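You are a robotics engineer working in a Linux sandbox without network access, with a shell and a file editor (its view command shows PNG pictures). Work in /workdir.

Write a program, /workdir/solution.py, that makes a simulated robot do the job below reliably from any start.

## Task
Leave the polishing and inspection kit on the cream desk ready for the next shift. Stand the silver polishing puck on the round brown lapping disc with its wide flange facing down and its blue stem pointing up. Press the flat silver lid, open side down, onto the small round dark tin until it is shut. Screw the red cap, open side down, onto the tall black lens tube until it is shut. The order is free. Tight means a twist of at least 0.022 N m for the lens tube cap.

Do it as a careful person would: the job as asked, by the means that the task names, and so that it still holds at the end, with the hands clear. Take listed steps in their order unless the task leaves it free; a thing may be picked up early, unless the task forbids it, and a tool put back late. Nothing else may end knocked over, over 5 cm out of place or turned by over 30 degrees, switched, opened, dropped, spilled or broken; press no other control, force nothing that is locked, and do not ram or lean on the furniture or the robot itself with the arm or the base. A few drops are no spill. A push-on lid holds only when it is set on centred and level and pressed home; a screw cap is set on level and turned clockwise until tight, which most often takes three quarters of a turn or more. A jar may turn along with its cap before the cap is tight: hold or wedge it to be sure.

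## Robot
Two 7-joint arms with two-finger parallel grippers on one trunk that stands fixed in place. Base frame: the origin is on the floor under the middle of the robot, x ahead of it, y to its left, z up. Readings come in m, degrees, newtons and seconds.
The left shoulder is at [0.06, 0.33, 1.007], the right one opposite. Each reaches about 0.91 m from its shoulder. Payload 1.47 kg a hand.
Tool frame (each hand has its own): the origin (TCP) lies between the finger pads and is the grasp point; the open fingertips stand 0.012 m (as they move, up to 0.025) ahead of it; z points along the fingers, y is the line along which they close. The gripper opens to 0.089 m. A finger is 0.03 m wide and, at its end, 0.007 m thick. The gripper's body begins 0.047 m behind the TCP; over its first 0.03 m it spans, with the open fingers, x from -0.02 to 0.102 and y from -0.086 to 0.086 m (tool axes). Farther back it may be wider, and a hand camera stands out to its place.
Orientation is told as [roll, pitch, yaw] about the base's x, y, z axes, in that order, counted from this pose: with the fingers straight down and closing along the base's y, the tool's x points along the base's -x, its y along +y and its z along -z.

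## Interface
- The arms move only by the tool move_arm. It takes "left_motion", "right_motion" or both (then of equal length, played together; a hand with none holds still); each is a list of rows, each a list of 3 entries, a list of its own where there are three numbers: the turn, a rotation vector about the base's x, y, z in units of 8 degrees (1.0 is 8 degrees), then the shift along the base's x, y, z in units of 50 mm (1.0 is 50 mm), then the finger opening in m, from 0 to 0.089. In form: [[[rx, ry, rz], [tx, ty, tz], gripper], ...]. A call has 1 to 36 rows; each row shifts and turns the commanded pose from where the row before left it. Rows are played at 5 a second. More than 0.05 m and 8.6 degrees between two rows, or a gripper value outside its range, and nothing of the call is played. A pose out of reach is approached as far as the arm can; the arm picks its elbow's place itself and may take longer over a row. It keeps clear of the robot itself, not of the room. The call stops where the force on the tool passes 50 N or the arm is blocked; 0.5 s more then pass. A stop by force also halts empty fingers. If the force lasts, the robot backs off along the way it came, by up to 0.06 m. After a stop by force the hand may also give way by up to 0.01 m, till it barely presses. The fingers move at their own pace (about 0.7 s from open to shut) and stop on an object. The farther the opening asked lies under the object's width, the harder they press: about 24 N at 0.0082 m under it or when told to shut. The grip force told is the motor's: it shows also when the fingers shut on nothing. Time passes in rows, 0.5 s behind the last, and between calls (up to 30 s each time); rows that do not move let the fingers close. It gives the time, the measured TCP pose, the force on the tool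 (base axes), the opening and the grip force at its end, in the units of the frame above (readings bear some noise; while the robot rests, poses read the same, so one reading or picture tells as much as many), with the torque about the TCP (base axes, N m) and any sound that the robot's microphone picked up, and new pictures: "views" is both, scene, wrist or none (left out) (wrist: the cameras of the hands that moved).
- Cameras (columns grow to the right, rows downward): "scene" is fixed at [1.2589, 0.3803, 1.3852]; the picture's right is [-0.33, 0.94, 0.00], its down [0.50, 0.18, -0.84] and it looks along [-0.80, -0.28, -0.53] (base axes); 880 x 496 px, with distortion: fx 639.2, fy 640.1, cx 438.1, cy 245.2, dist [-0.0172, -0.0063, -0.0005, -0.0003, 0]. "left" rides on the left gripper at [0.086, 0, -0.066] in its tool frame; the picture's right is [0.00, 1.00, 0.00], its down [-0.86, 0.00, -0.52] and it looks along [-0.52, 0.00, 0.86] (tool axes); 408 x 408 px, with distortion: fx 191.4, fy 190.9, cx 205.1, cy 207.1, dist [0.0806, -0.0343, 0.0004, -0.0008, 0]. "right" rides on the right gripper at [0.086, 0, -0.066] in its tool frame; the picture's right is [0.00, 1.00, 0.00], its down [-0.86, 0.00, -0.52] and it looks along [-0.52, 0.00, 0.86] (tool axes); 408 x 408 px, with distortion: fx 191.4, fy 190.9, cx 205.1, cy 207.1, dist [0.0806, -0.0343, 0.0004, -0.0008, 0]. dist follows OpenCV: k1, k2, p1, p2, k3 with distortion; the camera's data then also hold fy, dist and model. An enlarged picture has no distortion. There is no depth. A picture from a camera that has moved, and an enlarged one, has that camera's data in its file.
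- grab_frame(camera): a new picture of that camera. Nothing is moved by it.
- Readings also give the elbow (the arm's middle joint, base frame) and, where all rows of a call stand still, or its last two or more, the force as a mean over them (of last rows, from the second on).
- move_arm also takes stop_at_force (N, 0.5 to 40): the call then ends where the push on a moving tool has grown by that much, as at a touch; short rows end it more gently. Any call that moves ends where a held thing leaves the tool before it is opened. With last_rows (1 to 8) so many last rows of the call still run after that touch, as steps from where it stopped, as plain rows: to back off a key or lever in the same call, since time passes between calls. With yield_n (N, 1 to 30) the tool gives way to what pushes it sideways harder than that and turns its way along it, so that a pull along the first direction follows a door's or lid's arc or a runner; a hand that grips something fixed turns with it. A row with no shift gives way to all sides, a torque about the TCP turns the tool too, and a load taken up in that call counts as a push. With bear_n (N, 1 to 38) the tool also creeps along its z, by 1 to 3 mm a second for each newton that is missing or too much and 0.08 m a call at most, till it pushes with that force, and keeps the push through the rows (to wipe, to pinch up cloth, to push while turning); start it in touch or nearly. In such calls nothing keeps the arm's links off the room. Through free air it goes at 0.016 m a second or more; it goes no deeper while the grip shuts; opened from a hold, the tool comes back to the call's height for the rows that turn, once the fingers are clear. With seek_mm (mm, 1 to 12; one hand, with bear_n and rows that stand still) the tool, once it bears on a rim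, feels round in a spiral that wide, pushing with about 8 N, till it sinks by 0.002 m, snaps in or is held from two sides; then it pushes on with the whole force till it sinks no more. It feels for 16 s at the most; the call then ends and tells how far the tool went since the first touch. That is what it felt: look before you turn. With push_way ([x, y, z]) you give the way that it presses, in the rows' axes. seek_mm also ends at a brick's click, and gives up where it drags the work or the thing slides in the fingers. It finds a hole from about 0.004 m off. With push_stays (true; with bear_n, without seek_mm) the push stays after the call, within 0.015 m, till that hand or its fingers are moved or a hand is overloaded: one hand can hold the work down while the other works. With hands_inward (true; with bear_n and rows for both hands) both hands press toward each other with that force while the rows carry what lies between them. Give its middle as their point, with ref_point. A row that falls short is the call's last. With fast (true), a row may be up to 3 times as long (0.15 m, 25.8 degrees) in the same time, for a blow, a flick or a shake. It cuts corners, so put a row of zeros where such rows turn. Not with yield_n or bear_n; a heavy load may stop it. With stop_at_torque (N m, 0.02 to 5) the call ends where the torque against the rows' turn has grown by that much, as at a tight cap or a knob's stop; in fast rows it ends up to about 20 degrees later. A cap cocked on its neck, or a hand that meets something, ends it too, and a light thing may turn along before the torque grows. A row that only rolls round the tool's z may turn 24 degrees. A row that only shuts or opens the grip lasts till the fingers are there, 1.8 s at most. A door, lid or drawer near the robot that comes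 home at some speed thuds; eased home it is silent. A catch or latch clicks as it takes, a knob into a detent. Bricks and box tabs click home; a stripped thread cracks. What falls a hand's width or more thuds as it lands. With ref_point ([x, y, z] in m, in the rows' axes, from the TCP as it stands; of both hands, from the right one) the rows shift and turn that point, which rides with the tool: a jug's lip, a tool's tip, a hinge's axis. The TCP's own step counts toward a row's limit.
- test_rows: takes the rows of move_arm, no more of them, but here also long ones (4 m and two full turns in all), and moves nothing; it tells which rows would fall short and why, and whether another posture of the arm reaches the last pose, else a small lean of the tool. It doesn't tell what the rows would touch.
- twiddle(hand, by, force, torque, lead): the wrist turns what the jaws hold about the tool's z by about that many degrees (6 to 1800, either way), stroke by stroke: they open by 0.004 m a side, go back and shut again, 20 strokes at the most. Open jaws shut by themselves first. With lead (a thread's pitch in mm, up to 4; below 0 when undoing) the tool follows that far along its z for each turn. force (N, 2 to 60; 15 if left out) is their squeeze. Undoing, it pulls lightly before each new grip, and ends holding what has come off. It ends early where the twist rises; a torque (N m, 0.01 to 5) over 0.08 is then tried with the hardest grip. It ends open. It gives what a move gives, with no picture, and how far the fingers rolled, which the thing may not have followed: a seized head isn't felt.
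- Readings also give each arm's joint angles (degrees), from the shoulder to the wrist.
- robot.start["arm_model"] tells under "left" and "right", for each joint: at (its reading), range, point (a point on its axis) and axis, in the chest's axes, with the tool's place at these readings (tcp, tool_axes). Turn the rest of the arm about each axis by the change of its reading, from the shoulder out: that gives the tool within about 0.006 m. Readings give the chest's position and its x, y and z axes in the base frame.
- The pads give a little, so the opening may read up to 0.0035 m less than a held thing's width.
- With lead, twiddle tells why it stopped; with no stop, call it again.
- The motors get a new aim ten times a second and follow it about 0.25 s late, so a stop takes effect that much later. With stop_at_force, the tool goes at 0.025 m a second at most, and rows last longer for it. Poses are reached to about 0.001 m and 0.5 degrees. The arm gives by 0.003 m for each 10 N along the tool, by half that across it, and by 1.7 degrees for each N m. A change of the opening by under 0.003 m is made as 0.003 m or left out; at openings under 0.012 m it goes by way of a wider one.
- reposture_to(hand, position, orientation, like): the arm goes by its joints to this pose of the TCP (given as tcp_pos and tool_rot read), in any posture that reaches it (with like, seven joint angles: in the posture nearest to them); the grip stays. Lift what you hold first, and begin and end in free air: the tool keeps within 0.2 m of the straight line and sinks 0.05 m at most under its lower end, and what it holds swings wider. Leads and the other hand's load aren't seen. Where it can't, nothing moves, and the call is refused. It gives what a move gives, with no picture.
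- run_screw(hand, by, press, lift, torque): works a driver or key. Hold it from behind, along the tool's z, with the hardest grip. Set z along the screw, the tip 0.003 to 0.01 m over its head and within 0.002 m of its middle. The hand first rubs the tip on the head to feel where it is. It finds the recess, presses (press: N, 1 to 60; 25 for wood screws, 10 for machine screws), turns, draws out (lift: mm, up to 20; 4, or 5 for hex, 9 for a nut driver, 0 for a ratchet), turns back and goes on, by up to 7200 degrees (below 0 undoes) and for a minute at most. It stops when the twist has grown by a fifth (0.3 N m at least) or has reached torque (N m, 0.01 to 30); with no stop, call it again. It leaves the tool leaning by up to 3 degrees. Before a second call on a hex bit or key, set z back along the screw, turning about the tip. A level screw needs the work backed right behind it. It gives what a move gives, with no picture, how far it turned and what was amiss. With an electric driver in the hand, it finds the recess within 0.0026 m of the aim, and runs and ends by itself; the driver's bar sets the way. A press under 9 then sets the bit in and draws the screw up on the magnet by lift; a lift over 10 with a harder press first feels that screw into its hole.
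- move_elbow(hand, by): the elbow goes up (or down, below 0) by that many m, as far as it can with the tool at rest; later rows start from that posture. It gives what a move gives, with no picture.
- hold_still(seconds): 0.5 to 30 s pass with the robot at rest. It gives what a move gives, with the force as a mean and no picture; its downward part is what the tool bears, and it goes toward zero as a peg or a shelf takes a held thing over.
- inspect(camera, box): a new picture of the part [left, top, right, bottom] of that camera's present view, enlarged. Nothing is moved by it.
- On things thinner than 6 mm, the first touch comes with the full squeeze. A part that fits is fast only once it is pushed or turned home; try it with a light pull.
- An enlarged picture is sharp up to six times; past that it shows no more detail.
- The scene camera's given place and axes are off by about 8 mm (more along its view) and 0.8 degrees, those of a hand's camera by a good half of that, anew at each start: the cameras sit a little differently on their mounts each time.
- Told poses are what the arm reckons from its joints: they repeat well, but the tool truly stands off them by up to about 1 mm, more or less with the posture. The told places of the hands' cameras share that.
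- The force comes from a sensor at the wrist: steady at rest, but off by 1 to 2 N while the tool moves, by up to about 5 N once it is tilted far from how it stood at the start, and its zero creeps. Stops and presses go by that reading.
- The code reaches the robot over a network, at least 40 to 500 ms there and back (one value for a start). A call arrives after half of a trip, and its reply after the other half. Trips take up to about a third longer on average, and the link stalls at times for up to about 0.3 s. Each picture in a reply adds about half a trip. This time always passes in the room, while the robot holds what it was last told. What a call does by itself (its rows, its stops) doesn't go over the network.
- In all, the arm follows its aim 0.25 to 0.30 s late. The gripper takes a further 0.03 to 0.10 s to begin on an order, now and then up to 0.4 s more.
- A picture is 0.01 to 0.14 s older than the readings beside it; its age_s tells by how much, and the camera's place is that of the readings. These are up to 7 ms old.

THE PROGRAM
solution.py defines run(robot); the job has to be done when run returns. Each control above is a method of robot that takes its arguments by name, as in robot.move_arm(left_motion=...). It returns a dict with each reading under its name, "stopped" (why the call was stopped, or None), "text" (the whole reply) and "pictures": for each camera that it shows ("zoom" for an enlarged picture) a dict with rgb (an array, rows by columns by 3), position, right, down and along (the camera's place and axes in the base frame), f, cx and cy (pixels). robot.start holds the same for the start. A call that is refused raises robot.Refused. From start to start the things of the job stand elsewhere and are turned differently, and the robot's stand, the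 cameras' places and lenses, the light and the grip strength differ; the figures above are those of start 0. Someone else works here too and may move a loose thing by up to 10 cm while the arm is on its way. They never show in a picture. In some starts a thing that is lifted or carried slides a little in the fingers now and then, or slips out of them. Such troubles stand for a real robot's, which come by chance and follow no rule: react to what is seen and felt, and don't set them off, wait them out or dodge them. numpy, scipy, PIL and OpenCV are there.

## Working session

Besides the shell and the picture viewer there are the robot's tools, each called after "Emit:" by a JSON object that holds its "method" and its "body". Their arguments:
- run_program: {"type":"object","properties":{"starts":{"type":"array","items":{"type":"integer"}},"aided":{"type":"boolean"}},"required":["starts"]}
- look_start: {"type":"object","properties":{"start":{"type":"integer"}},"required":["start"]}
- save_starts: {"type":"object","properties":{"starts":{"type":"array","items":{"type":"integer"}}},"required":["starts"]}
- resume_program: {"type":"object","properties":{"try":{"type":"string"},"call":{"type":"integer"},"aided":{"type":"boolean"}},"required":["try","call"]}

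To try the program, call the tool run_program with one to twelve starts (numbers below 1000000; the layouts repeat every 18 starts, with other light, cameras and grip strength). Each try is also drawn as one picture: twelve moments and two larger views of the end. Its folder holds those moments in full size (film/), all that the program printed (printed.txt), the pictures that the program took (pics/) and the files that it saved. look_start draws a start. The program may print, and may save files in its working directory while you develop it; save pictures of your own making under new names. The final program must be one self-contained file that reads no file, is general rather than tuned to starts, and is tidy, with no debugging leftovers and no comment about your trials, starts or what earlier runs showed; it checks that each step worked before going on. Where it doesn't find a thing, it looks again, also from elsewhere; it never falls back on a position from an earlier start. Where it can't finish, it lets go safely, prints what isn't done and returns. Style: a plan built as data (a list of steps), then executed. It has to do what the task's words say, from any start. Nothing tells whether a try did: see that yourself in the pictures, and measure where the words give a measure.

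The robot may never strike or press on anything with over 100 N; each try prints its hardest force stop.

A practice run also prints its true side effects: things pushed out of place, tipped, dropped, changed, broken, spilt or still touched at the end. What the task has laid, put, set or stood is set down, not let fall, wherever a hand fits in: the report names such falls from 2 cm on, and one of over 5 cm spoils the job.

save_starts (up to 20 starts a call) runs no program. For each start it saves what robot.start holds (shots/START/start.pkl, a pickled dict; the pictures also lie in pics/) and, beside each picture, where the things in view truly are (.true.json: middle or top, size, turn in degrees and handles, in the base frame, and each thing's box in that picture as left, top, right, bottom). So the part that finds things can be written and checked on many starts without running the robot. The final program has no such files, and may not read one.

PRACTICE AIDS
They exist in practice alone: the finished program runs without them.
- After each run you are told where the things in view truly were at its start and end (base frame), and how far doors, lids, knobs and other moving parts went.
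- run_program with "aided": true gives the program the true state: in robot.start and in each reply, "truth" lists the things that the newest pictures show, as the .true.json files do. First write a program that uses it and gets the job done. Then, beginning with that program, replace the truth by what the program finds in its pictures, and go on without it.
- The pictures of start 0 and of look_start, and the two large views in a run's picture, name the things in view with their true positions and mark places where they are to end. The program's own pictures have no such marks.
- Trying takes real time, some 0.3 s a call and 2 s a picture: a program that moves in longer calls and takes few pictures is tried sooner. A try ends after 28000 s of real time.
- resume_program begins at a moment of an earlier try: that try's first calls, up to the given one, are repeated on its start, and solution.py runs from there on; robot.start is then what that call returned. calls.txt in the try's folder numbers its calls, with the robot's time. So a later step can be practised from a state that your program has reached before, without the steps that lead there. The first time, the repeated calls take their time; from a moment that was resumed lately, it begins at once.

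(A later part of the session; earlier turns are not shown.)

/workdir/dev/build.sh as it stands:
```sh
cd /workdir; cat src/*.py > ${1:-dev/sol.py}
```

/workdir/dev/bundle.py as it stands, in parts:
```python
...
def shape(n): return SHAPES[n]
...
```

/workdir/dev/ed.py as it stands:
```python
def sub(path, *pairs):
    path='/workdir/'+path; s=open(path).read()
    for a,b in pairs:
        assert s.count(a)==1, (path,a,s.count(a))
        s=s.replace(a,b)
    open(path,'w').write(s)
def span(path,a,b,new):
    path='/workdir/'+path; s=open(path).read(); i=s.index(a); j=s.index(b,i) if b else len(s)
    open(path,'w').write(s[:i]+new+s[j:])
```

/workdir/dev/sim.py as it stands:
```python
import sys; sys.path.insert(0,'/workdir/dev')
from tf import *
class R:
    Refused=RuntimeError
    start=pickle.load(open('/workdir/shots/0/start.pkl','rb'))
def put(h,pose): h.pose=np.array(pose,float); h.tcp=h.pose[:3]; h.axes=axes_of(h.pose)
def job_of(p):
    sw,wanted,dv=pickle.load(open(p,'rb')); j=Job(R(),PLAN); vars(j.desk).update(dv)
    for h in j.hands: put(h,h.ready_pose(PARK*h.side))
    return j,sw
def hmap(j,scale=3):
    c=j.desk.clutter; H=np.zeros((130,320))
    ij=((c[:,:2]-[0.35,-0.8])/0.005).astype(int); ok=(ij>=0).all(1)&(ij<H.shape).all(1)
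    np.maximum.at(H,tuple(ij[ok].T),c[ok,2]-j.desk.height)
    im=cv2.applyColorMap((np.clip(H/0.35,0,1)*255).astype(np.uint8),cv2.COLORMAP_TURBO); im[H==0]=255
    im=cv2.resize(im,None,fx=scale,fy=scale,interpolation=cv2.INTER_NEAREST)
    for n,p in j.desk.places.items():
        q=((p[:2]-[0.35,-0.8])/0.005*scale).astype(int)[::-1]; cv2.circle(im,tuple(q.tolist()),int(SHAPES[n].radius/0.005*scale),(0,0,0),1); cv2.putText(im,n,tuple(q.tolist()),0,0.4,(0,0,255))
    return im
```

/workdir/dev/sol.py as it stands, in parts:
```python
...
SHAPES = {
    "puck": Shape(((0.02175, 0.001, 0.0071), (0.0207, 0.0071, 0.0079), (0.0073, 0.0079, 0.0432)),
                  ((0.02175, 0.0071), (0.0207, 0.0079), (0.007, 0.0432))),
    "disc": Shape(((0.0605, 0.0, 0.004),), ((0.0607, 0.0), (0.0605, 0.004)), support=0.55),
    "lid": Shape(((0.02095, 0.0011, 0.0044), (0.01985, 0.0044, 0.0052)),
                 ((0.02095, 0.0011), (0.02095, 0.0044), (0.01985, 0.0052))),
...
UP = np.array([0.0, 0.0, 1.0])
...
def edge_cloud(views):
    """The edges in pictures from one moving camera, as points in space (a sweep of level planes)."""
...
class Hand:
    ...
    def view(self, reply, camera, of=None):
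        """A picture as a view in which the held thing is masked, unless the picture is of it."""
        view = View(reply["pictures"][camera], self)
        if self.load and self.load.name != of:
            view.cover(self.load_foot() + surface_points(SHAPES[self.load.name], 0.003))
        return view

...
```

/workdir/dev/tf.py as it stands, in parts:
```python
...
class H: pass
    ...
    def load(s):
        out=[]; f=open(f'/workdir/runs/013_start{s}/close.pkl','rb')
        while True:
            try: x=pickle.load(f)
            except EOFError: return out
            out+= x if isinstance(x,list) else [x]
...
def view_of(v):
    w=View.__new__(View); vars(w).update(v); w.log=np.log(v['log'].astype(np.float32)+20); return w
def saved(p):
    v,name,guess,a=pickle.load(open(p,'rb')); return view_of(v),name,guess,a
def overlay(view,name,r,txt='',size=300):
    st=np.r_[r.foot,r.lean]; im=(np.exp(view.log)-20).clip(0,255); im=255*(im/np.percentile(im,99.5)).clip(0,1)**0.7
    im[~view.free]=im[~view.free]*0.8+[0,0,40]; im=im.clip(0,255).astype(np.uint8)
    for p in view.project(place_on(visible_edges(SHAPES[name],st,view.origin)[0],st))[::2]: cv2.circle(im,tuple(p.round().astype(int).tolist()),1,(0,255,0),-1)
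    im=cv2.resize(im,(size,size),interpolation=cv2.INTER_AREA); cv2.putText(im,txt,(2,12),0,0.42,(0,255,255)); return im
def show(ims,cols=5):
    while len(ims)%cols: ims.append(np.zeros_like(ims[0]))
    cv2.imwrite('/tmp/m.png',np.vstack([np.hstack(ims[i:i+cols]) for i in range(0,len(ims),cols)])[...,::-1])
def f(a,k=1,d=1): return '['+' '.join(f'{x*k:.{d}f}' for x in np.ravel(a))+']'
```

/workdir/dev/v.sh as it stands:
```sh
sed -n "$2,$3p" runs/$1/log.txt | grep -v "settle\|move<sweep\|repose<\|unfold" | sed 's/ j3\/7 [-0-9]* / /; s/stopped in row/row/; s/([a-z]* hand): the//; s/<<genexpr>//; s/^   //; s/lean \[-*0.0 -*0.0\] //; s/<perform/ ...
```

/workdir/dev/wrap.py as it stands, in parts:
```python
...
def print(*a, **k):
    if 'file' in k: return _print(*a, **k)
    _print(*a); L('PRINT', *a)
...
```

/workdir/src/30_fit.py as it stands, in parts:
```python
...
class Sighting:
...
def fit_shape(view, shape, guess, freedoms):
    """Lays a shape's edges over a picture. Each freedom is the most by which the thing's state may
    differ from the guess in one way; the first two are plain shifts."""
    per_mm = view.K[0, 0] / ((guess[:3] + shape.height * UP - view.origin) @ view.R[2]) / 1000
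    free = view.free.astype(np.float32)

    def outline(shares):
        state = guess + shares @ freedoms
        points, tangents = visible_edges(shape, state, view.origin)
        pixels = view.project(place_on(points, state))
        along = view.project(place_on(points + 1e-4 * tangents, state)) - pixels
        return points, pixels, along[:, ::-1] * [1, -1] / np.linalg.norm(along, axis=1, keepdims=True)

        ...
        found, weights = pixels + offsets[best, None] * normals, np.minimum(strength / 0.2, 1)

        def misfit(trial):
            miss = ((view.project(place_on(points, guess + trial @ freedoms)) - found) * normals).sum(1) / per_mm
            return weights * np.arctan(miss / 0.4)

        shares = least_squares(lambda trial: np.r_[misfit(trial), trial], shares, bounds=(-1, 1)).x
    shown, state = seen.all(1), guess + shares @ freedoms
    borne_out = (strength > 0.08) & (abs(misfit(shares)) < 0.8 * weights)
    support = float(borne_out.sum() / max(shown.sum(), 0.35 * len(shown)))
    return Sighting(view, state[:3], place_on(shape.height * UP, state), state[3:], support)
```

```bash
cd /workdir && sh dev/v.sh 019_start23 1 400 150 | sed -n '30,200p'
```

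```text
109 192s r move<go<calibrate 10 [436.3 18.9 873.1] [-0.2 25.4 177.9] F [0.3 0.9 0.3] Tz -0.07 g 49.6 80 
FIT 11 tin [559.70 67.43 751.53] d [-0.9 -0.8 -0.2] sup 0.89 true [0.562, 0.07] 0.75 0
111 196s r move<go<calibrate 11 [564.8 64.4 845.7] [-0.1 -0.2 -142.1] F [-0.2 0.2 0.1] Tz 0.0 g 49.6 1 
FIT 12 tin [561.06 65.61 751.87] d [0.7 -2.3 0.2] sup 0.91 true [0.562, 0.07] 0.75 0
113 199s r move<go<calibrate 9 [496.1 28.3 917.6] [0.3 -0.1 -101.8] F [-0.1 0.1 0.6] Tz 0.01 g 49.6 -36 
FIT 13 tin [564.30 66.63 752.33] d [3.8 -0.7 0.6] sup 0.87 true [0.562, 0.07] 0.75 0
115 202s r move<go<calibrate 8 [564.4 64.2 916.2] [-0.1 0.3 -62.2] F [0.0 0.3 0.7] Tz 0.0 g 49.6 -74 
FIT 14 tin [566.09 68.20 751.91] d [4.8 1.0 0.1] sup 0.93 true [0.562, 0.07] 0.75 0
MOUNT right tin [-1.6 -3.6 -3.3] [-0.48 -0.28 0.19] foot [562.40 69.75 753.71]
117 207s r move<go<clear 17 [359.7 -97.6 1076.6] [0.1 -0.2 -141.9] F [0.2 0.1 0.1] Tz 0.01 g 49.6 -4 
DIGEST 14s desk 0.7537 22008 {'disc': '[570 188] e[1 1]', 'lid': '[581 -68] e[1 3]', 'tin': '[563 70] e[1 -0]', 'cap': '[571 -250] e[1 1]', 'tube': '[
GRIP cap right [-61.1 -6.0] bearing 9 room 16.3 0.7s
155 267s r grip<run 2 [404.2 -489.4 1077.2] [0.2 0.3 154.8] F [-0.3 0.0 0.4] Tz 0.01 g 48.3 0.0 14 
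157 274s r move<go<hover 18 [570.2 -246.7 841.7] [0.2 -6.1 119.1] F [-0.5 0.0 0.7] Tz 0.0 g 48.3 64 
FIT 15 cap [570.78 -252.50 753.30] d [-0.6 -2.5 -0.4] sup 1.00 true [0.57, -0.251] 0.75 0
159 276s r move<take 1 [568.7 -248.8 841.7] [-0.3 -5.8 118.7] F [0.2 0.2 0.5] Tz 0.0 g 48.3 64 
160 279s r move<touch_down<take 12 5 [569.2 -250.2 781.3] [0.2 -6.1 119.1] F [-0.2 0.1 0.6] Tz 0.01 g 48.0 63 
164 284s r touch_down<take 13 3 [569.6 -249.1 778.1] [0.1 -6.1 118.6] F [-0.4 0.1 1.2] Tz 0.0 g 48.0 63 row 10  force on the t
167 288s r grip<take 2 [569.0 -248.8 781.8] [0.2 -6.1 118.6] F [-0.3 -0.1 0.6] Tz 0.0 g 34.4 23.0 63 
HELD cap [-2.6 -0.2 -6.1] tilt 0
168 292s r move<go<hover 19 [521.5 -196.2 904.6] [0.0 -6.2 -163.8] F [-0.7 -0.3 0.3] Tz -0.01 g 34.4 2 
FIT 16 cap [523.30 -196.30 873.22] d [-2.1 -1.2 -1.3] lean [3.0 0.9] sup 0.85 true [0.523, -0.196] 0.87 0
FIT 17 tube [570.91 -187.13 753.85] d [1.5 -5.0 0.1] sup 0.98 true [0.57, -0.186] 0.75 0
HELD cap [0.5 0.1 -6.3] tilt 0
171 294s r move<land<set_on 3 [568.8 -187.1 904.8] [0.0 -6.3 -163.8] F [-0.8 -0.1 0.7] Tz 0.0 g 34.4 2 
172 296s r move<touch_down<land 2 5 [569.3 -187.0 896.8] [0.0 -6.2 -163.8] F [-0.2 0.3 0.6] Tz 0.01 g 34.4 2 
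173 300s r touch_down<land<set_on 26 3 [569.9 -186.7 887.2] [0.0 -6.2 -163.8] F [-0.5 0.0 0.9] Tz 0.0 g 34.4 2 row 18  force on the t
174 301s r grip<release<set_on 2 [569.9 -186.7 887.1] [0.0 -6.2 -163.8] F [-0.5 -0.1 0.8] Tz 0.0 g 47.7 0.1 2 
GRIP cap right [15.6 0.0] bearing 16 room 10.6 0.6s
175 303s r grip<run 2 [569.9 -186.7 887.1] [0.0 -6.2 -163.8] F [-0.6 0.2 0.8] Tz 0.0 g 47.7 0.0 2 
176 304s r move<go<hover 3 [570.6 -187.4 941.9] [-0.2 0.0 -164.3] F [-0.4 0.1 0.5] Tz -0.01 g 47.7 2 
FIT 18 cap [572.72 -187.53 856.46] d [1.8 -0.4 0.7] sup 1.00 true [0.572, -0.187] 0.852 0
178 310s r move<screw 21 [570.6 -187.1 942.3] [0.0 0.2 -9.1] F [-0.3 0.0 0.7] Tz -0.01 g 47.7 -150 
FIT 19 cap [571.56 -187.23 855.78] d [-1.2 0.3 0.1] sup 1.00 true [0.572, -0.187] 0.852 0
180 311s r move<take<screw 1 [571.4 -187.4 942.7] [0.0 0.2 -9.3] F [-0.2 0.1 0.6] Tz 0.01 g 47.7 -150 
181 314s r move<take<screw 13 5 [571.6 -187.1 878.6] [0.0 -0.2 -9.3] F [-0.3 0.6 0.7] Tz 0.0 g 47.7 -148 
183 317s r grip<take<screw 2 [571.5 -187.3 879.6] [0.0 -0.3 -9.3] F [-0.3 0.2 0.8] Tz 0.0 g 34.7 23.5 -148 
HELD cap [0.1 0.2 -3.0] tilt 0
184 320s r bear<screw 8 13 [571.8 -186.8 879.3] [0.0 -0.9 -9.3] F [-1.3 0.6 13.6] Tz -0.01 g 34.7 -148 
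185 328s r bear<screw 36 13 0.035 [572.3 -186.6 878.0] [-0.6 -0.3 84.8] F [-0.3 0.7 13.1] Tz 0.01 g 34.7 108 
186 331s r bear<screw 6 13 0.035 [572.0 -186.5 877.6] [-0.2 -0.9 40.9] F [-1.7 0.1 15.5] Tz 0.0 g 34.7 150 
187 332s r move<ease_off<screw 1 [571.6 -187.0 877.5] [0.1 -0.1 40.4] F [-0.1 0.5 4.1] Tz 0.0 g 34.7 151 
188 333s r grip<release<screw 2 [570.5 -187.9 875.7] [0.1 -0.1 40.4] F [-0.6 0.1 1.1] Tz 0.0 g 47.7 0.1 151 
189 334s r move<screw 2 [570.4 -187.8 915.3] [0.2 0.0 40.4] F [-0.3 0.4 0.7] Tz 0.01 g 47.7 152 
190 342s r move<screw 36 [570.4 -187.1 915.8] [-0.1 0.0 -53.2] F [-0.2 0.1 0.9] Tz 0.01 g 47.7 -108 
191 344s r move<screw 6 [570.2 -187.3 915.3] [0.0 -0.2 -8.8] F [-0.1 0.7 0.9] Tz 0.0 g 47.7 -152 
FIT 20 cap [570.63 -187.70 854.25] d [-0.9 -0.7 -1.5] sup 1.00 true [0.571, -0.187] 0.851 0
193 345s r move<take<screw 1 [570.4 -187.6 915.0] [0.0 0.4 -9.6] F [-0.2 0.3 0.7] Tz 0.0 g 47.7 -151 
194 348s r move<take<screw 8 5 [571.1 -187.9 880.0] [0.0 0.0 -9.5] F [-0.3 0.5 0.7] Tz 0.0 g 47.7 -150 
195 349s r grip<take<screw 2 [571.1 -188.0 881.1] [0.0 -0.1 -9.0] F [-0.2 0.6 0.9] Tz 0.01 g 34.7 23.6 -151 
HELD cap [-0.0 1.0 -4.2] tilt 0
196 352s r bear<screw 8 13 [571.4 -187.0 881.0] [-0.1 -0.6 -9.0] F [-2.0 0.7 13.9] Tz -0.01 g 34.7 -150 
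197 354s r bear<screw 36 13 0.035 [571.2 -187.2 880.8] [0.3 -0.3 -56.4] F [-0.5 0.1 1.1] Tz -0.01 g 34.7 -105 row 7  torque grew by 
198 356s r bear<try_twist<screw 8 13 [571.7 -186.6 880.6] [0.5 -0.4 -56.4] F [-2.2 0.9 13.6] Tz -0.02 g 34.7 -105 
199 358s r bear<try_twist<screw 3 13 [573.1 -186.5 880.6] [0.4 -0.3 -71.3] F [-1.6 0.6 14.4] Tz 0.04 g 34.7 -90 
200 359s r move<ease_off<screw 1 [572.6 -186.9 880.7] [-0.2 -0.3 -71.4] F [1.0 0.8 3.8] Tz 0.01 g 34.7 -90 
201 360s r grip<release<screw 2 [571.5 -187.7 878.6] [-0.9 -0.5 -71.4] F [-0.5 -0.1 0.7] Tz 0.0 g 47.7 0.0 -90 
202 361s r move<screw 2 [571.1 -187.8 918.3] [0.0 -0.2 -71.3] F [-0.8 0.3 0.6] Tz 0.0 g 47.7 -91 
FIT 21 cap [571.77 -187.96 854.10] d [-0.6 -1.4 -1.6] sup 1.00 true [0.571, -0.188] 0.85 0
PRINT done: screw the cap onto the lens tube
204 366s r move<go<clear 19 [425.2 -228.0 1076.4] [0.2 0.0 -164.5] F [-0.5 0.4 0.2] Tz 0.01 g 47.7 -2 
GRIP puck left [-13.2 0.0] bearing -13 room 25.1 1.0s
206 370s l grip<run 2 [403.8 490.5 1077.1] [0.0 0.2 -155.0] F [-0.4 -0.3 0.2] Tz 0.01 g 32.0 0.1 14 
208 376s l move<go<hover 15 [697.4 180.0 852.2] [-0.1 -0.2 166.4] F [-0.4 0.0 0.0] Tz 0.0 g 32.0 -1 
FIT 22 puck [700.19 177.87 751.71] d [2.9 -2.3 -2.0] sup 0.89 true [0.699, 0.179] 0.75 0
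210 378s l move<take 1 [699.9 176.8 853.0] [0.4 0.0 166.9] F [-0.6 -0.3 0.3] Tz 0.0 g 32.0 0 
211 382s l move<take 13 5 [700.0 178.6 790.5] [-0.1 -0.1 166.9] F [-0.4 -0.4 0.5] Tz 0.01 g 32.0 0 
213 384s l grip<take 2 [700.1 177.7 790.9] [-0.1 0.5 166.9] F [0.0 -0.3 1.3] Tz 0.02 g 15.7 22.3 0 
HELD puck [-0.9 -0.7 -3.6] tilt 1
214 387s l move<go<hover 13 [527.4 199.3 835.2] [-0.1 -0.2 164.3] F [-0.4 -0.3 -0.4] Tz 0.01 g 15.7 0 
FIT 23 disc [569.54 185.85 751.71] d [-0.9 -1.7 -2.0] sup 0.82 true [0.569, 0.187] 0.75 0
216 389s l move<land<set_on 3 [569.8 185.4 834.8] [0.2 0.9 164.3] F [-0.6 -0.2 -0.6] Tz 0.01 g 15.7 0 
217 390s l move<touch_down<land 2 5 [569.4 185.8 829.1] [-0.2 0.4 164.3] F [-0.5 -0.1 -0.2] Tz 0.01 g 15.7 0 
221 401s l touch_down<land<set_on 36 3 [568.8 186.3 803.9] [0.3 0.6 164.3] F [-0.3 -0.3 -0.2] Tz 0.01 g 15.7 0 
222 405s l touch_down<land<set_on 20 3 [569.2 186.2 794.8] [0.2 0.6 164.3] F [-0.3 -0.4 0.6] Tz 0.01 g 15.7 0 row 17  force on the to
223 406s l grip<release<set_on 2 [569.2 186.2 794.8] [0.2 0.6 164.3] F [-0.5 -0.3 0.5] Tz 0.0 g 31.7 0.1 0 
GRIP puck left [-15.8 0.0] bearing -16 room 35.7 1.1s
224 409s l grip<run 2 [569.2 186.2 794.8] [0.2 0.6 164.3] F [-0.6 -0.2 0.3] Tz 0.01 g 31.7 0.0 0 
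225 411s l move<go<hover 7 [569.4 185.9 857.2] [-0.2 0.2 163.8] F [-0.4 -0.2 0.6] Tz 0.0 g 31.7 0 
FIT 24 puck [569.12 185.25 755.71] d [-0.4 -0.6 -2.0] sup 0.83 true [0.568, 0.186] 0.754 0
PRINT done: stand the puck on the lapping disc
227 414s l move<go<clear 12 [425.4 227.1 1076.3] [0.4 0.2 164.3] F [-0.3 -0.1 0.0] Tz 0.0 g 31.7 0 
GRIP lid left [-37.4 0.0] bearing -37 room 29.0 1.2s
229 420s l grip<run 2 [404.5 490.6 1077.2] [-0.1 -0.2 -155.2] F [-0.5 -0.3 0.3] Tz 0.0 g 53.6 0.0 -1 
231 427s l move<go<hover 16 [581.7 -68.0 837.9] [0.0 0.0 142.7] F [-0.6 -0.5 0.2] Tz 0.0 g 53.6 2 
FIT 25 lid [581.05 -72.86 751.71] d [-0.4 -4.4 -2.0] sup 0.85 true [0.58, -0.071] 0.75 0
233 428s l move<take 1 [581.3 -72.7 837.7] [0.0 0.0 142.7] F [-0.5 -0.3 0.4] Tz 0.0 g 53.6 2 
234 431s l move<touch_down<take 12 5 [580.9 -73.0 780.3] [0.0 0.0 142.7] F [-0.4 -0.4 0.5] Tz 0.0 g 53.6 2 
235 435s l touch_down<take 14 3 [580.9 -72.7 772.6] [0.0 0.0 142.7] F [-0.5 -0.4 1.1] Tz 0.0 g 53.6 2 row 14  force on the to
238 438s l grip<take 2 [581.3 -72.9 775.3] [0.0 0.0 142.2] F [-0.6 -0.2 0.5] Tz 0.0 g 41.9 23.0 2 
HELD lid [-2.4 0.4 -3.8] tilt 0
239 442s l move<go<hover 12 [519.5 82.8 808.8] [0.1 -0.3 162.6] F [-0.4 -0.5 0.5] Tz 0.0 g 41.9 11 
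FIT 26 lid [515.82 83.29 781.93] d [-3.4 0.4 -3.3] lean [1.9 -0.6] sup 0.90 true [0.517, 0.083] 0.784 0
FIT 27 tin [563.14 68.57 751.71] d [-0.1 -1.0 -2.0] sup 0.93 true [0.562, 0.07] 0.75 0
HELD lid [1.2 0.1 -3.8] tilt 0
242 444s l move<land<set_on 3 [567.3 67.8 809.8] [0.0 0.3 162.6] F [-0.4 -0.4 0.5] Tz 0.0 g 41.9 10 
243 445s l move<touch_down<land 2 5 [565.6 68.3 800.3] [0.0 0.2 162.6] F [-0.5 -0.2 0.4] Tz 0.0 g 41.9 10 
245 450s l touch_down<land<set_on 20 3 [567.2 67.7 791.3] [0.1 -0.2 162.6] F [-0.6 -0.4 0.8] Tz -0.01 g 41.9 10 row 18  force on the to
246 451s l grip<release<set_on 2 [567.2 67.7 791.3] [0.1 -0.2 162.6] F [-0.7 -0.3 0.4] Tz 0.0 g 53.6 0.1 10 
GRIP lid left [-27.5 0.0] bearing -27 room 7.9 1.2s
247 454s l grip<run 2 [567.2 67.7 791.3] [0.1 -0.2 162.6] F [-0.5 -0.3 0.3] Tz 0.0 g 53.6 0.0 10 
248 456s l move<go<hover 8 [563.6 68.3 854.9] [-0.3 -0.2 152.7] F [-0.5 -0.3 0.5] Tz 0.0 g 53.6 1 
FIT 28 lid [566.64 66.68 768.71] d [3.5 -1.9 -2.0] sup 0.76 true [0.565, 0.068] 0.766 0
250 458s l move<take 1 [566.4 66.9 854.9] [0.2 0.1 152.7] F [-0.6 -0.2 0.3] Tz 0.0 g 53.6 1 
251 461s l move<take 13 5 [566.4 66.7 792.8] [-0.3 0.0 152.7] F [-0.4 -0.4 0.3] Tz 0.0 g 53.6 1 
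252 463s l grip<take 2 [566.2 66.7 792.6] [-0.3 0.0 152.7] F [-0.4 -0.3 0.4] Tz 0.0 g 42.4 22.8 1 
HELD lid [-2.1 0.2 -5.0] tilt 1
253 464s l move<go<hover 5 [519.6 82.4 809.3] [0.2 0.1 162.2] F [-0.3 -0.2 0.4] Tz 0.0 g 42.4 11 
FIT 29 lid [516.62 82.65 781.11] d [-3.4 0.5 -4.3] lean [1.4 -0.5] sup 0.88 true [0.518, 0.083] 0.783 1
FIT 30 tin [563.27 68.56 751.71] d [0.1 -0.0 -2.0] sup 0.95 true [0.562, 0.07] 0.75 0
HELD lid [0.8 0.7 -5.1] tilt 0
256 467s l move<land<set_on 3 [567.0 68.3 809.4] [0.2 0.1 162.7] F [-0.2 -0.3 0.3] Tz 0.0 g 42.4 10 
257 468s l move<touch_down<land 2 5 [565.6 68.2 801.2] [-0.3 0.0 162.7] F [-0.3 -0.1 0.3] Tz -0.01 g 42.4 11 
258 471s l touch_down<land<set_on 20 3 [566.2 68.3 794.3] [0.1 0.1 162.7] F [-0.4 -0.3 1.1] Tz 0.0 g 42.4 10 row 14  force on the to
259 473s l grip<release<set_on 2 [566.2 68.3 794.3] [0.1 0.0 162.7] F [-0.4 -0.3 0.4] Tz 0.0 g 54.1 0.0 10 
GRIP lid left [-27.5 0.0] bearing -27 room 7.9 1.2s
260 475s l grip<run 2 [566.2 68.3 794.3] [0.1 0.1 162.7] F [-0.3 -0.2 0.3] Tz 0.0 g 54.1 0.0 10 
261 477s l move<go<hover 8 [562.9 68.6 854.4] [0.0 -0.3 152.2] F [-0.3 -0.2 0.5] Tz 0.0 g 54.1 1 
FIT 31 lid [565.69 67.49 768.71] d [2.4 -1.1 -2.0] sup 0.90 true [0.565, 0.069] 0.767 0
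263 479s l move<take 1 [565.7 66.9 855.0] [-0.2 0.2 152.7] F [-0.4 -0.2 0.4] Tz 0.0 g 54.1 1 
264 482s l move<take 13 5 [565.6 67.8 792.9] [0.2 0.2 152.8] F [-0.5 -0.2 0.4] Tz 0.0 g 54.1 1 
265 483s l grip<take 2 [565.8 67.8 793.4] [0.0 0.0 152.5] F [-0.5 -0.5 2.5] Tz 0.0 g 41.3 22.4 1 
HELD lid [-1.5 -0.1 -2.9] tilt 1
266 485s l move<go<hover 5 [519.5 81.7 809.0] [0.1 -0.2 162.9] F [-0.3 -0.2 0.2] Tz 0.0 g 41.3 11 
FIT 32 lid [517.66 81.60 782.51] d [-1.8 -0.1 -1.8] lean [0.7 -0.2] sup 0.98 true [0.518, 0.082] 0.783 1
FIT 33 tin [563.30 68.78 751.71] d [0.0 0.2 -2.0] sup 0.93 true [0.562, 0.07] 0.75 0
269 487s l move<land<set_on 3 [564.0 69.4 808.7] [0.1 0.2 162.2] F [-0.6 0.0 0.2] Tz 0.0 g 41.3 10 
270 489s l move<touch_down<land 2 5 [562.6 68.3 802.2] [0.1 -0.3 162.7] F [-0.4 0.0 0.3] Tz 0.0 g 41.3 10 
274 495s l touch_down<land<set_on 20 3 [563.9 69.1 793.5] [0.1 -0.3 162.8] F [-0.4 0.0 0.6] Tz 0.0 g 41.3 10 row 16  force on the to
275 497s l grip<release<set_on 2 [564.0 69.1 793.5] [0.1 -0.3 162.8] F [-0.1 -0.1 0.3] Tz 0.0 g 54.1 0.1 10 
GRIP lid left [-27.4 0.0] bearing -27 room 8.0 1.2s
276 499s l grip<run 2 [564.0 69.1 793.5] [0.1 -0.3 162.8] F [-0.3 -0.1 0.3] Tz 0.0 g 54.1 0.1 10 
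277 501s l move<go<hover 8 [563.0 68.4 855.0] [-0.1 -0.1 152.2] F [-0.3 -0.2 0.5] Tz 0.0 g 54.1 1 
FIT 34 lid [563.25 68.61 768.71] d [-0.0 -0.2 -2.0] sup 0.95 true [0.562, 0.07] 0.767 0
279 503s l grip<press 2 [562.8 68.6 854.9] [-0.1 -0.1 152.2] F [-0.5 -0.2 0.1] Tz 0.0 g 0.0 16.9 1 
280 506s l move<touch_down<press 10 5 [562.6 68.8 804.9] [-0.1 -0.1 152.2] F [-0.5 -0.1 0.4] Tz 0.0 g 0.0 1 
281 510s l touch_down<press 14 3 [562.9 68.7 797.3] [-0.1 -0.1 152.2] F [-0.3 -0.4 0.9] Tz 0.0 g 0.0 1 row 14  force on the to
282 512s l bear<press 10 10 [563.0 68.8 797.0] [0.3 0.5 152.2] F [-1.7 0.4 10.5] Tz 0.01 g 0.0 1 
283 515s l bear<press 10 18 [562.9 68.7 795.8] [-0.2 0.5 152.2] F [-4.4 1.1 19.9] Tz 0.01 g 0.0 1  heard: snap
284 516s l move<press 1 [565.7 67.4 812.1] [0.0 0.0 152.2] F [-0.4 0.0 0.0] Tz 0.0 g 0.0 1 
285 517s l move<press 2 [566.1 66.7 855.7] [0.0 0.0 152.2] F [-0.4 -0.4 0.1] Tz -0.01 g 0.0 1 
286 519s l grip<press 2 [566.0 66.7 855.8] [0.0 0.0 152.2] F [-0.4 -0.3 0.3] Tz 0.0 g 54.1 0.0 1 
FIT 35 lid [564.06 67.86 768.71] d [0.8 -0.8 -2.0] sup 0.78 true [0.562, 0.07] 0.766 0
PRINT done: press the lid onto the tin
288 523s l move<go<clear 13 [396.8 154.7 1077.7] [0.1 0.1 152.5] F [-0.5 -0.5 -0.2] Tz 0.01 g 53.6 -1 
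real 1386 cpu 63
```

```bash
cd /workdir && ls runs/019_start20 | grep -v fit; ls runs/*/digest*.pkl; python - <<'E'
import json
d=json.load(open('/workdir/shots/20/pics/000_scene.true.json')) if __import__('os').path.exists('/workdir/shots/20/pics/000_scene.true.json') else None
import glob; print(glob.glob('/workdir/shots/20/**/*',recursive=True))
print(d if d is None else json.dumps(d)[:2500])
E
```

```text
calls.txt
digest1.pkl
digest10.pkl
digest11.pkl
digest2.pkl
digest3.pkl
digest4.pkl
digest5.pkl
digest6.pkl
digest7.pkl
digest8.pkl
digest9.pkl
film
film.png
log.txt
pics
printed.txt
solution.py
runs/014_start13/digest1.pkl
runs/014_start13/digest10.pkl
runs/014_start13/digest11.pkl
runs/014_start13/digest12.pkl
runs/014_start13/digest13.pkl
runs/014_start13/digest2.pkl
runs/014_start13/digest3.pkl
runs/014_start13/digest4.pkl
runs/014_start13/digest5.pkl
runs/014_start13/digest6.pkl
runs/014_start13/digest7.pkl
runs/014_start13/digest8.pkl
runs/014_start13/digest9.pkl
runs/015_start1/digest1.pkl
runs/015_start1/digest2.pkl
runs/016_start1/digest1.pkl
runs/016_start1/digest2.pkl
runs/019_start20/digest1.pkl
runs/019_start20/digest10.pkl
runs/019_start20/digest11.pkl
runs/019_start20/digest2.pkl
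runs/019_start20/digest3.pkl
runs/019_start20/digest4.pkl
runs/019_start20/digest5.pkl
runs/019_start20/digest6.pkl
runs/019_start20/digest7.pkl
runs/019_start20/digest8.pkl
runs/019_start20/digest9.pkl
runs/019_start22/digest1.pkl
runs/019_start22/digest10.pkl
runs/019_start22/digest11.pkl
runs/019_start22/digest2.pkl
runs/019_start22/digest3.pkl
runs/019_start22/digest4.pkl
runs/019_start22/digest5.pkl
runs/019_start22/digest6.pkl
runs/019_start22/digest7.pkl
runs/019_start22/digest8.pkl
runs/019_start22/digest9.pkl
runs/019_start23/digest1.pkl
runs/019_start23/digest2.pkl
runs/019_start23/digest3.pkl
runs/019_start25/digest1.pkl
runs/019_start25/digest2.pkl
runs/019_start25/digest3.pkl
runs/019_start25/digest4.pkl
runs/019_start27/digest1.pkl
runs/019_start27/digest2.pkl
runs/019_start32/digest1.pkl
runs/019_start32/digest2.pkl
['/workdir/shots/20/start.pkl', '/workdir/shots/20/pics', '/workdir/shots/20/pics/000_scene.png', '/workdir/shots/20/pics/000_left.json', '/workdir/shots/20/pics/000_left.png', '/workdir/shots/20/pics/000_scene.json', '/workdir/shots/20/pics/000_scene.true.json', '/workdir/shots/20/pics/000_right.true.json', '/workdir/shots/20/pics/000_right.png', '/workdir/shots/20/pics/000_left.true.json', '/workdir/shots/20/pics/000_right.json']
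{"time_s": 0.0, "things": [{"name": "polishing puck", "centre": [0.849, -0.042, 0.771], "size": [0.042, 0.042, 0.043], "yaw": -38.0, "tilt": 0, "foot_top_z": [0.75, 0.793], "box": [599, 241, 627, 267]}, {"name": "lapping disc", "centre": [0.702, 0.092, 0.752], "size": [0.12, 0.12, 0.004], "yaw": 6.0, "tilt": 0, "foot_top_z": [0.75, 0.754], "box": [487, 185, 555, 230]}, {"name": "gel tin", "centre": [0.652, -0.096, 0.758], "size": [0.041, 0.041, 0.016], "yaw": 34.0, "tilt": 0, "foot_top_z": [0.75, 0.766], "box": [481, 265, 507, 290]}, {"name": "extra long lens tube", "centre": [0.598, -0.381, 0.8], "size": [0.029, 0.029, 0.1], "yaw": 85.0, "tilt": 0, "foot_top_z": [0.75, 0.85], "box": [438, 390, 464, 455]}, {"name": "lens tube cap", "centre": [0.691, -0.4, 0.756], "size": [0.035, 0.035, 0.012], "yaw": -90.0, "tilt": 0, "foot_top_z": [0.75, 0.762], "box": [510, 446, 540, 477]}, {"name": "gel tin lid", "centre": [0.701, -0.22, 0.752], "size": [0.041, 0.041, 0.005], "yaw": -90.0, "tilt": 0, "foot_top_z": [0.75, 0.755], "box": [513, 332, 542, 357]}, {"name": "lens case", "centre": [0.776, -0.491, 0.761], "size": [0.055, 0.055, 0.021], "yaw": -90.0, "tilt": 0, "foot_top_z": [0.75, 0.771]}]}
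```

```bash
cd /workdir && cat > dev/clouds.py <<'E'
import sys; sys.path.insert(0,'/workdir/dev')
from sim import *
os.makedirs('/workdir/dev/clouds',exist_ok=True)
for p in ['016_start1/digest2','019_start20/digest2','019_start20/digest3','019_start22/digest3','019_start23/digest3','019_start25/digest4','019_start27/digest2','019_start32/digest2','014_start13/digest2']:
    try:
        j,sw=job_of(f'/workdir/runs/{p}.pkl')
        cl=[edge_cloud([view_of(v) for v in vs]) for vs in sw]
    except Exception as e: print(p,e); continue
    pickle.dump((cl,vars(j.desk)),open('/workdir/dev/clouds/'+p.replace('/','_')+'.pkl','wb'))
E
time python dev/clouds.py
cat > dev/t5.py <<'E'
import sys; sys.path.insert(0,'/workdir/dev')
from sim import *
from scipy.sparse.csgraph import connected_components
for p in sorted(glob.glob('/workdir/dev/clouds/*.pkl')):
    cl,d=pickle.load(open(p,'rb')); cloud=np.vstack(cl); h=d['height']
    for name, place in d['places'].items():
        beside = np.linalg.norm((cloud - place)[:, :2], axis=1) - SHAPES[name].radius
        cloud = cloud[(beside > 0.012) | (cloud[:, 2] > place[2] + SHAPES[name].height + 0.03)]
    cloud = cloud[cloud[:, 2] > h + 0.012]
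    cloud = cloud[cKDTree(cloud).query(cloud, k=6)[0][:, -1] < 0.01]
    t=cKDTree(cloud); n,lab=connected_components(t.sparse_distance_matrix(t,0.02))
    print(p.split('/')[-1],len(cloud),n)
    print('  ',' '.join(f'{(lab==k).sum()}@'+f(np.r_[cloud[lab==k,:2].mean(0),cloud[lab==k,2].min()-h,cloud[lab==k,2].max()-h],100,0) for k in range(n) if cloud[lab==k,0].min()<0.88 and abs(cloud[lab==k,1]).min()<0.6))
E
python dev/t5.py
```

```text
014_start13_digest2.pkl 10804 38
   1145@[78 36 17 33] 554@[86 34 5 25] 13@[79 32 22 23] 1391@[73 32 1 7] 205@[87 -42 1 3] 1828@[75 -18 1 6] 513@[74 36 5 7] 12@[61 51 2 2] 121@[69 33 36 40] 11@[87 -21 1 2] 149@[68 39 36 41] 9@[71 40 33 34] 3@[68 48 4 4] 6@[88 3 2 2] 339@[86 -58 1 8] 18@[88 -1 1 1] 3@[74 23 1 1] 616@[68 -60 1 11] 490@[66 -48 1 4] 8@[67 23 1 1] 226@[64 -59 1 6] 12@[50 -51 1 1] 7@[83 -17 4 4]
016_start1_digest2.pkl 11086 39
   1099@[78 36 17 33] 482@[86 34 5 25] 61@[71 34 21 25] 821@[75 27 2 7] 1974@[80 -14 2 6] 107@[87 -39 2 3] 497@[74 36 5 7] 427@[71 -44 2 3] 317@[67 44 2 7] 28@[60 51 2 2] 144@[68 39 36 40] 143@[68 33 36 40] 2@[70 40 34 34] 19@[78 42 25 26] 9@[88 -21 5 6] 351@[86 -58 2 8] 13@[86 -50 2 2] 902@[72 -56 2 11] 2@[76 22 2 2]
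019_start20_digest2.pkl 13554 47
   975@[79 31 18 34] 345@[73 31 37 40] 6@[78 28 34 34] 727@[91 29 5 23] 2574@[89 -16 2 6] 1604@[78 26 2 7] 594@[78 31 6 7] 453@[78 -49 2 2] 56@[66 46 2 2] 6@[43 9 33 33] 101@[83 36 25 28] 11@[76 30 34 35] 81@[84 -57 2 8] 818@[77 -61 2 11] 6@[44 -35 39 39]
019_start20_digest3.pkl 13394 52
   918@[79 31 17 34] 347@[73 31 36 40] 6@[78 27 34 35] 388@[91 28 13 23] 275@[90 28 5 11] 2190@[86 -19 2 6] 1085@[79 22 2 7] 610@[78 31 6 7] 444@[78 -49 2 3] 314@[69 38 2 7] 64@[66 46 2 2] 8@[43 9 33 33] 64@[83 41 5 7] 103@[83 36 25 28] 2@[74 41 2 2] 8@[46 35 28 29] 2@[83 -1 2 2] 81@[84 -57 2 8] 827@[77 -61 2 11] 4@[68 31 2 2] 1@[82 -32 2 2]
019_start22_digest3.pkl 13487 47
   1088@[76 36 17 33] 63@[88 33 27 31] 659@[86 34 5 24] 12@[80 32 22 23] 1505@[74 31 1 7] 347@[87 -42 1 2] 2256@[75 -2 1 7] 529@[74 36 6 7] 1188@[67 -44 1 12] 681@[66 -33 1 3] 16@[61 51 2 2] 21@[73 33 32 36] 139@[68 33 36 40] 88@[68 39 36 39] 6@[88 34 33 33] 13@[85 46 6 6] 7@[68 49 2 3] 6@[78 42 25 26] 415@[86 -58 1 8] 2@[87 6 1 1] 13@[79 -16 1 2] 6@[68 -41 1 1] 3@[86 -10 1 1] 5@[84 -2 4 4] 2@[67 22 1 1] 8@[82 -14 1 1]
019_start23_digest3.pkl 13790 38
   1334@[78 36 17 34] 1922@[78 31 1 25] 9@[80 32 22 23] 341@[87 -42 1 3] 2301@[75 -5 1 6] 521@[74 36 6 7] 1096@[67 -46 1 12] 633@[66 -34 1 4] 84@[76 46 5 6] 159@[69 39 36 40] 161@[69 33 36 40] 10@[70 48 3 3] 11@[78 42 25 26] 103@[90 3 1 1] 407@[86 -57 1 9] 34@[87 -14 1 1] 26@[88 12 1 1] 9@[83 -4 5 6] 15@[70 -15 1 1]
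019_start25_digest4.pkl 13007 45
   603@[82 35 27 33] 600@[86 34 4 25] 5@[80 33 22 23] 125@[92 4 1 2] 476@[72 37 18 32] 1242@[74 30 1 7] 42@[88 10 1 2] 307@[87 -41 1 3] 84@[87 -10 1 2] 2253@[75 -6 1 6] 522@[74 36 5 7] 658@[66 -36 1 3] 6@[69 -17 1 2] 125@[60 51 1 2] 100@[77 46 3 7] 100@[69 39 37 39] 111@[69 33 37 39] 9@[70 40 34 35] 1@[74 48 4 4] 6@[75 5 1 1] 23@[78 42 26 27] 376@[86 -58 2 9] 1138@[67 -48 2 11]
019_start27_digest2.pkl 12799 41
   1275@[78 36 17 35] 544@[86 34 5 25] 3@[80 33 23 23] 1468@[73 31 2 7] 250@[87 -42 2 3] 106@[91 7 2 2] 2133@[75 -10 2 6] 488@[74 36 5 7] 577@[65 -40 2 3] 13@[74 33 33 35] 8@[61 51 2 2] 110@[68 39 37 39] 133@[68 33 36 40] 22@[87 -13 2 2] 11@[69 40 40 40] 13@[78 42 25 26] 7@[86 -17 2 2] 408@[86 -57 2 8] 39@[84 -8 3 5] 1085@[67 -52 2 11] 1@[87 -2 2 2] 2@[70 -22 2 2] 1@[83 27 9 9] 6@[76 -22 2 2]
019_start32_digest2.pkl 13164 38
   1175@[78 36 17 33] 1743@[80 30 2 25] 4@[79 32 23 23] 365@[87 -41 2 3] 2148@[75 -3 2 6] 535@[74 36 6 7] 1123@[67 -45 2 11] 614@[65 -33 2 3] 314@[68 44 2 7] 3@[61 51 2 2] 10@[73 33 33 35] 2@[85 8 2 2] 184@[68 33 37 41] 102@[68 39 37 39] 20@[70 40 33 35] 11@[56 3 2 2] 9@[69 40 40 40] 17@[78 42 25 27] 372@[86 -58 2 8] 16@[87 5 2 2] 17@[83 -1 4 5] 11@[80 -17 2 2] 14@[63 35 5 5] 1@[87 12 2 2] 2@[85 4 2 2]
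real	1m50.846s
user	1m50.617s
sys	0m0.446s
```

```bash
cd /workdir && cat dev/t1.py; grep -h "FIT" runs/019_start*/log.txt | awk '{for(i=1;i<=NF;i++) if($i=="sup") print $3,$(i+1)}' | sort | uniq -c | awk '{printf "%s:%s×%s ",$2,$3,$1}'; echo; sh dev/v.sh 019_start22 20 45 150 | grep "FIT\|PRINT\|MOUNT"
```

```text
import sys; sys.path.insert(0,'/workdir/dev')
from tf import *
D=old(); rng=np.random.default_rng(0); E={}; W={}; ims=[]; t=time.time()
def fr(reach,dz): return np.array([[reach,0,0,0,0],[0,reach,0,0,0],[0,0,dz,0,0]])
for s,n,v,g in D:
    for k in range(2):
        r=fit_shape(v,SHAPES[n],np.r_[g+rng.uniform(-1,1,3)*[0.008,0.008,0.0005],0,0],fr(0.012,0.0015))
        e=(r.foot-g)*1000; E.setdefault(n,[]).append([*e,r.support])
        if (abs(e[:2]).max()>1 or r.support<0.6) and len(ims)<15: ims.append(overlay(v,n,r,f'{s} {f(e)} {r.support:.2f}'))
    for m in SHAPES:
        if m in('lid','puck','tin','cap') and rng.random()<0.5:
            a=rng.uniform(0,6.3); off=np.array([np.cos(a),np.sin(a),0])*(rng.uniform(0.019,0.03) if m==n else 0.004)
            r=fit_shape(v,SHAPES[m],np.r_[g+off,0,0],fr(0.012,0.0015)); W.setdefault(m,[]).append((round(r.support,2),n))
print(time.time()-t)
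for n,e in E.items():
    e=np.array(e); print(n,'mean',e.mean(0).round(2).tolist(),'sd',e.std(0).round(2).tolist(),'max',abs(e).max(0).round(2).tolist(),'minsup',e[:,3].min().round(2), sorted(W.get(n,[]))[::-1][:5])
if ims: show(ims)
cap:0.00×2 cap:0.11×1 cap:0.17×1 cap:0.70×1 cap:0.75×2 cap:0.81×1 cap:0.85×1 cap:0.86×2 cap:0.90×1 cap:0.91×1 cap:0.92×1 cap:0.93×2 cap:0.97×6 cap:0.98×5 cap:0.99×17 cap:1.00×23 disc:0.77×1 disc:0.82×1 disc:0.84×2 disc:0.86×1 disc:0.87×1 disc:0.88×2 disc:0.89×1 disc:0.92×1 disc:0.94×1 disc:0.96×1 lid:0.58×1 lid:0.61×1 lid:0.70×1 lid:0.76×1 lid:0.78×1 lid:0.85×2 lid:0.87×1 lid:0.88×3 lid:0.90×3 lid:0.91×1 lid:0.93×1 lid:0.94×4 lid:0.95×5 lid:0.96×1 lid:0.97×1 lid:0.98×7 lid:0.99×2 lid:1.00×1 puck:0.58×1 puck:0.83×1 puck:0.84×1 puck:0.86×1 puck:0.87×2 puck:0.88×2 puck:0.89×2 puck:0.90×1 puck:0.91×1 puck:0.92×1 puck:0.93×2 tin:0.86×1 tin:0.87×2 tin:0.88×2 tin:0.89×2 tin:0.90×3 tin:0.91×7 tin:0.92×6 tin:0.93×8 tin:0.94×6 tin:0.95×4 tin:0.96×2 tube:0.15×1 tube:0.21×1 tube:0.57×1 tube:0.95×1 tube:0.96×1 tube:0.98×2 tube:0.99×2 
FIT 1 lid [589.92 -58.15 757.93] d [4.8 -13.6 -8.0] sup 0.95 true [0.58, -0.055] 0.75 0
FIT 2 lid [578.48 -67.08 753.65] d [-11.4 -8.9 -4.3] sup 0.93 true [0.58, -0.055] 0.75 0
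FIT 3 lid [585.45 -64.07 758.50] d [1.2 -1.5 2.7] sup 0.88 true [0.58, -0.055] 0.75 0
FIT 4 lid [591.19 -59.78 753.86] d [6.6 3.3 -2.8] sup 0.88 true [0.58, -0.055] 0.75 0
FIT 5 lid [591.03 -51.93 753.47] d [4.8 10.3 -2.5] sup 0.90 true [0.58, -0.055] 0.75 0
FIT 6 lid [584.10 -46.94 747.93] d [-3.1 13.3 -7.5] sup 0.70 true [0.58, -0.055] 0.75 0
PRINT  trying to press the lid onto the tin: the lid is not where it was expected
```

```bash
cd /workdir && python - <<'E'
import sys; sys.path.insert(0,'dev')
from ed import *
sub('src/30_fit.py',
("""    borne_out = (strength > 0.08) & (abs(misfit(shares)) < 0.8 * weights)
""","""    borne_out = (strength > 0.08) & (abs(misfit(shares)) < weights * np.arctan(max(1, (distance / 0.17) ** 2)))
"""),
("""    per_mm = view.K[0, 0] / ((guess[:3] + shape.height * UP - view.origin) @ view.R[2]) / 1000
""","""    distance = (guess[:3] + shape.height * UP - view.origin) @ view.R[2]
    per_mm = view.K[0, 0] / distance / 1000
"""))
E
cat > dev/t6.py <<'E'
import sys,re; sys.path.insert(0,'/workdir/dev')
from tf import *
ims=[]
for run in sys.argv[1:]:
    for l in open(run+'/log.txt'):
        m=re.match(r'\s+FIT (\d+) (\w+) .* sup ([\d.]+)(.*)',l)
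        if m and float(m[3])<0.86:
            v,n,g,a=saved(f'{run}/fit{int(m[1]):02d}.pkl'); r=fit_shape(v,SHAPES[n],g,*a)
            d=(g[:3]+SHAPES[n].height*UP-v.origin)@v.R[2]
            if len(a[0])==3: print(run[-7:],m[1],n,m[3],f'{r.support:.2f} d {d:.3f}',f(r.foot,1000),m[4]); ims.append(overlay(v,n,r,f'{run[-2:]} {m[1]} {r.support:.2f}',240))
show(ims[:24],6)
E
python dev/t6.py runs/019_start*
```

```text
start20 1 disc 0.84 0.95 d 0.281 [705.6 89.0 748.0]  true [0.702, 0.092] 0.75 0
start20 3 disc 0.77 0.90 d 0.204 [703.1 85.4 748.3]  true [0.702, 0.092] 0.75 0
start20 4 disc 0.84 0.86 d 0.178 [703.0 89.6 745.9]  true [0.702, 0.092] 0.75 0
start20 24 cap 0.17 0.17 d 0.161 [585.8 -395.0 853.0]  true [0.396, -0.488] 1.106 1
start20 25 cap 0.11 0.11 d 0.183 [580.9 -391.2 853.1]  true [0.396, -0.488] 1.106 1
start20 28 puck 0.84 0.84 d 0.153 [699.5 89.6 756.6]  true [0.702, 0.091] 0.754 0
start22 6 lid 0.70 0.78 d 0.244 [584.1 -46.9 747.9]  true [0.58, -0.055] 0.75 0
start22 24 tube 0.21 0.21 d 0.118 [682.5 -213.6 750.6]  true [0.648, -0.213] 0.771 1
start22 25 tube 0.15 0.15 d 0.139 [674.2 -210.7 752.3]  true [0.648, -0.213] 0.796 1
start22 26 tube 0.57 0.68 d 0.192 [620.6 -213.2 748.7]  true [0.648, -0.213] 0.814 1
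start22 33 cap 0.00 0.00 d 0.165 [696.2 -203.8 852.7]  true [0.503, -0.185] 0.759 51
start22 34 cap 0.00 0.00 d 0.187 [696.2 -203.6 852.7]  true [0.503, -0.185] 0.759 51
start23 8 lid 0.61 0.71 d 0.230 [573.7 -67.5 742.7]  true [0.58, -0.071] 0.75 0
start23 23 disc 0.82 0.75 d 0.152 [569.5 185.9 751.7]  true [0.569, 0.187] 0.75 0
start23 24 puck 0.83 0.82 d 0.157 [569.1 185.2 755.7]  true [0.568, 0.186] 0.754 0
start23 25 lid 0.85 0.85 d 0.177 [581.1 -72.9 751.7]  true [0.58, -0.071] 0.75 0
start23 28 lid 0.76 0.77 d 0.177 [566.6 66.7 768.7]  true [0.565, 0.068] 0.766 0
start23 35 lid 0.78 0.81 d 0.180 [564.1 67.9 768.7]  true [0.562, 0.07] 0.766 0
start25 1 puck 0.58 0.61 d 0.281 [550.5 61.9 749.3]  true [0.553, 0.066] 0.75 0
start25 2 lid 0.58 0.59 d 0.280 [577.1 -93.6 749.0]  true [0.58, -0.09] 0.75 0
start27 13 lid 0.85 0.85 d 0.167 [579.2 -132.3 750.0]  true [0.58, -0.133] 0.75 0
```

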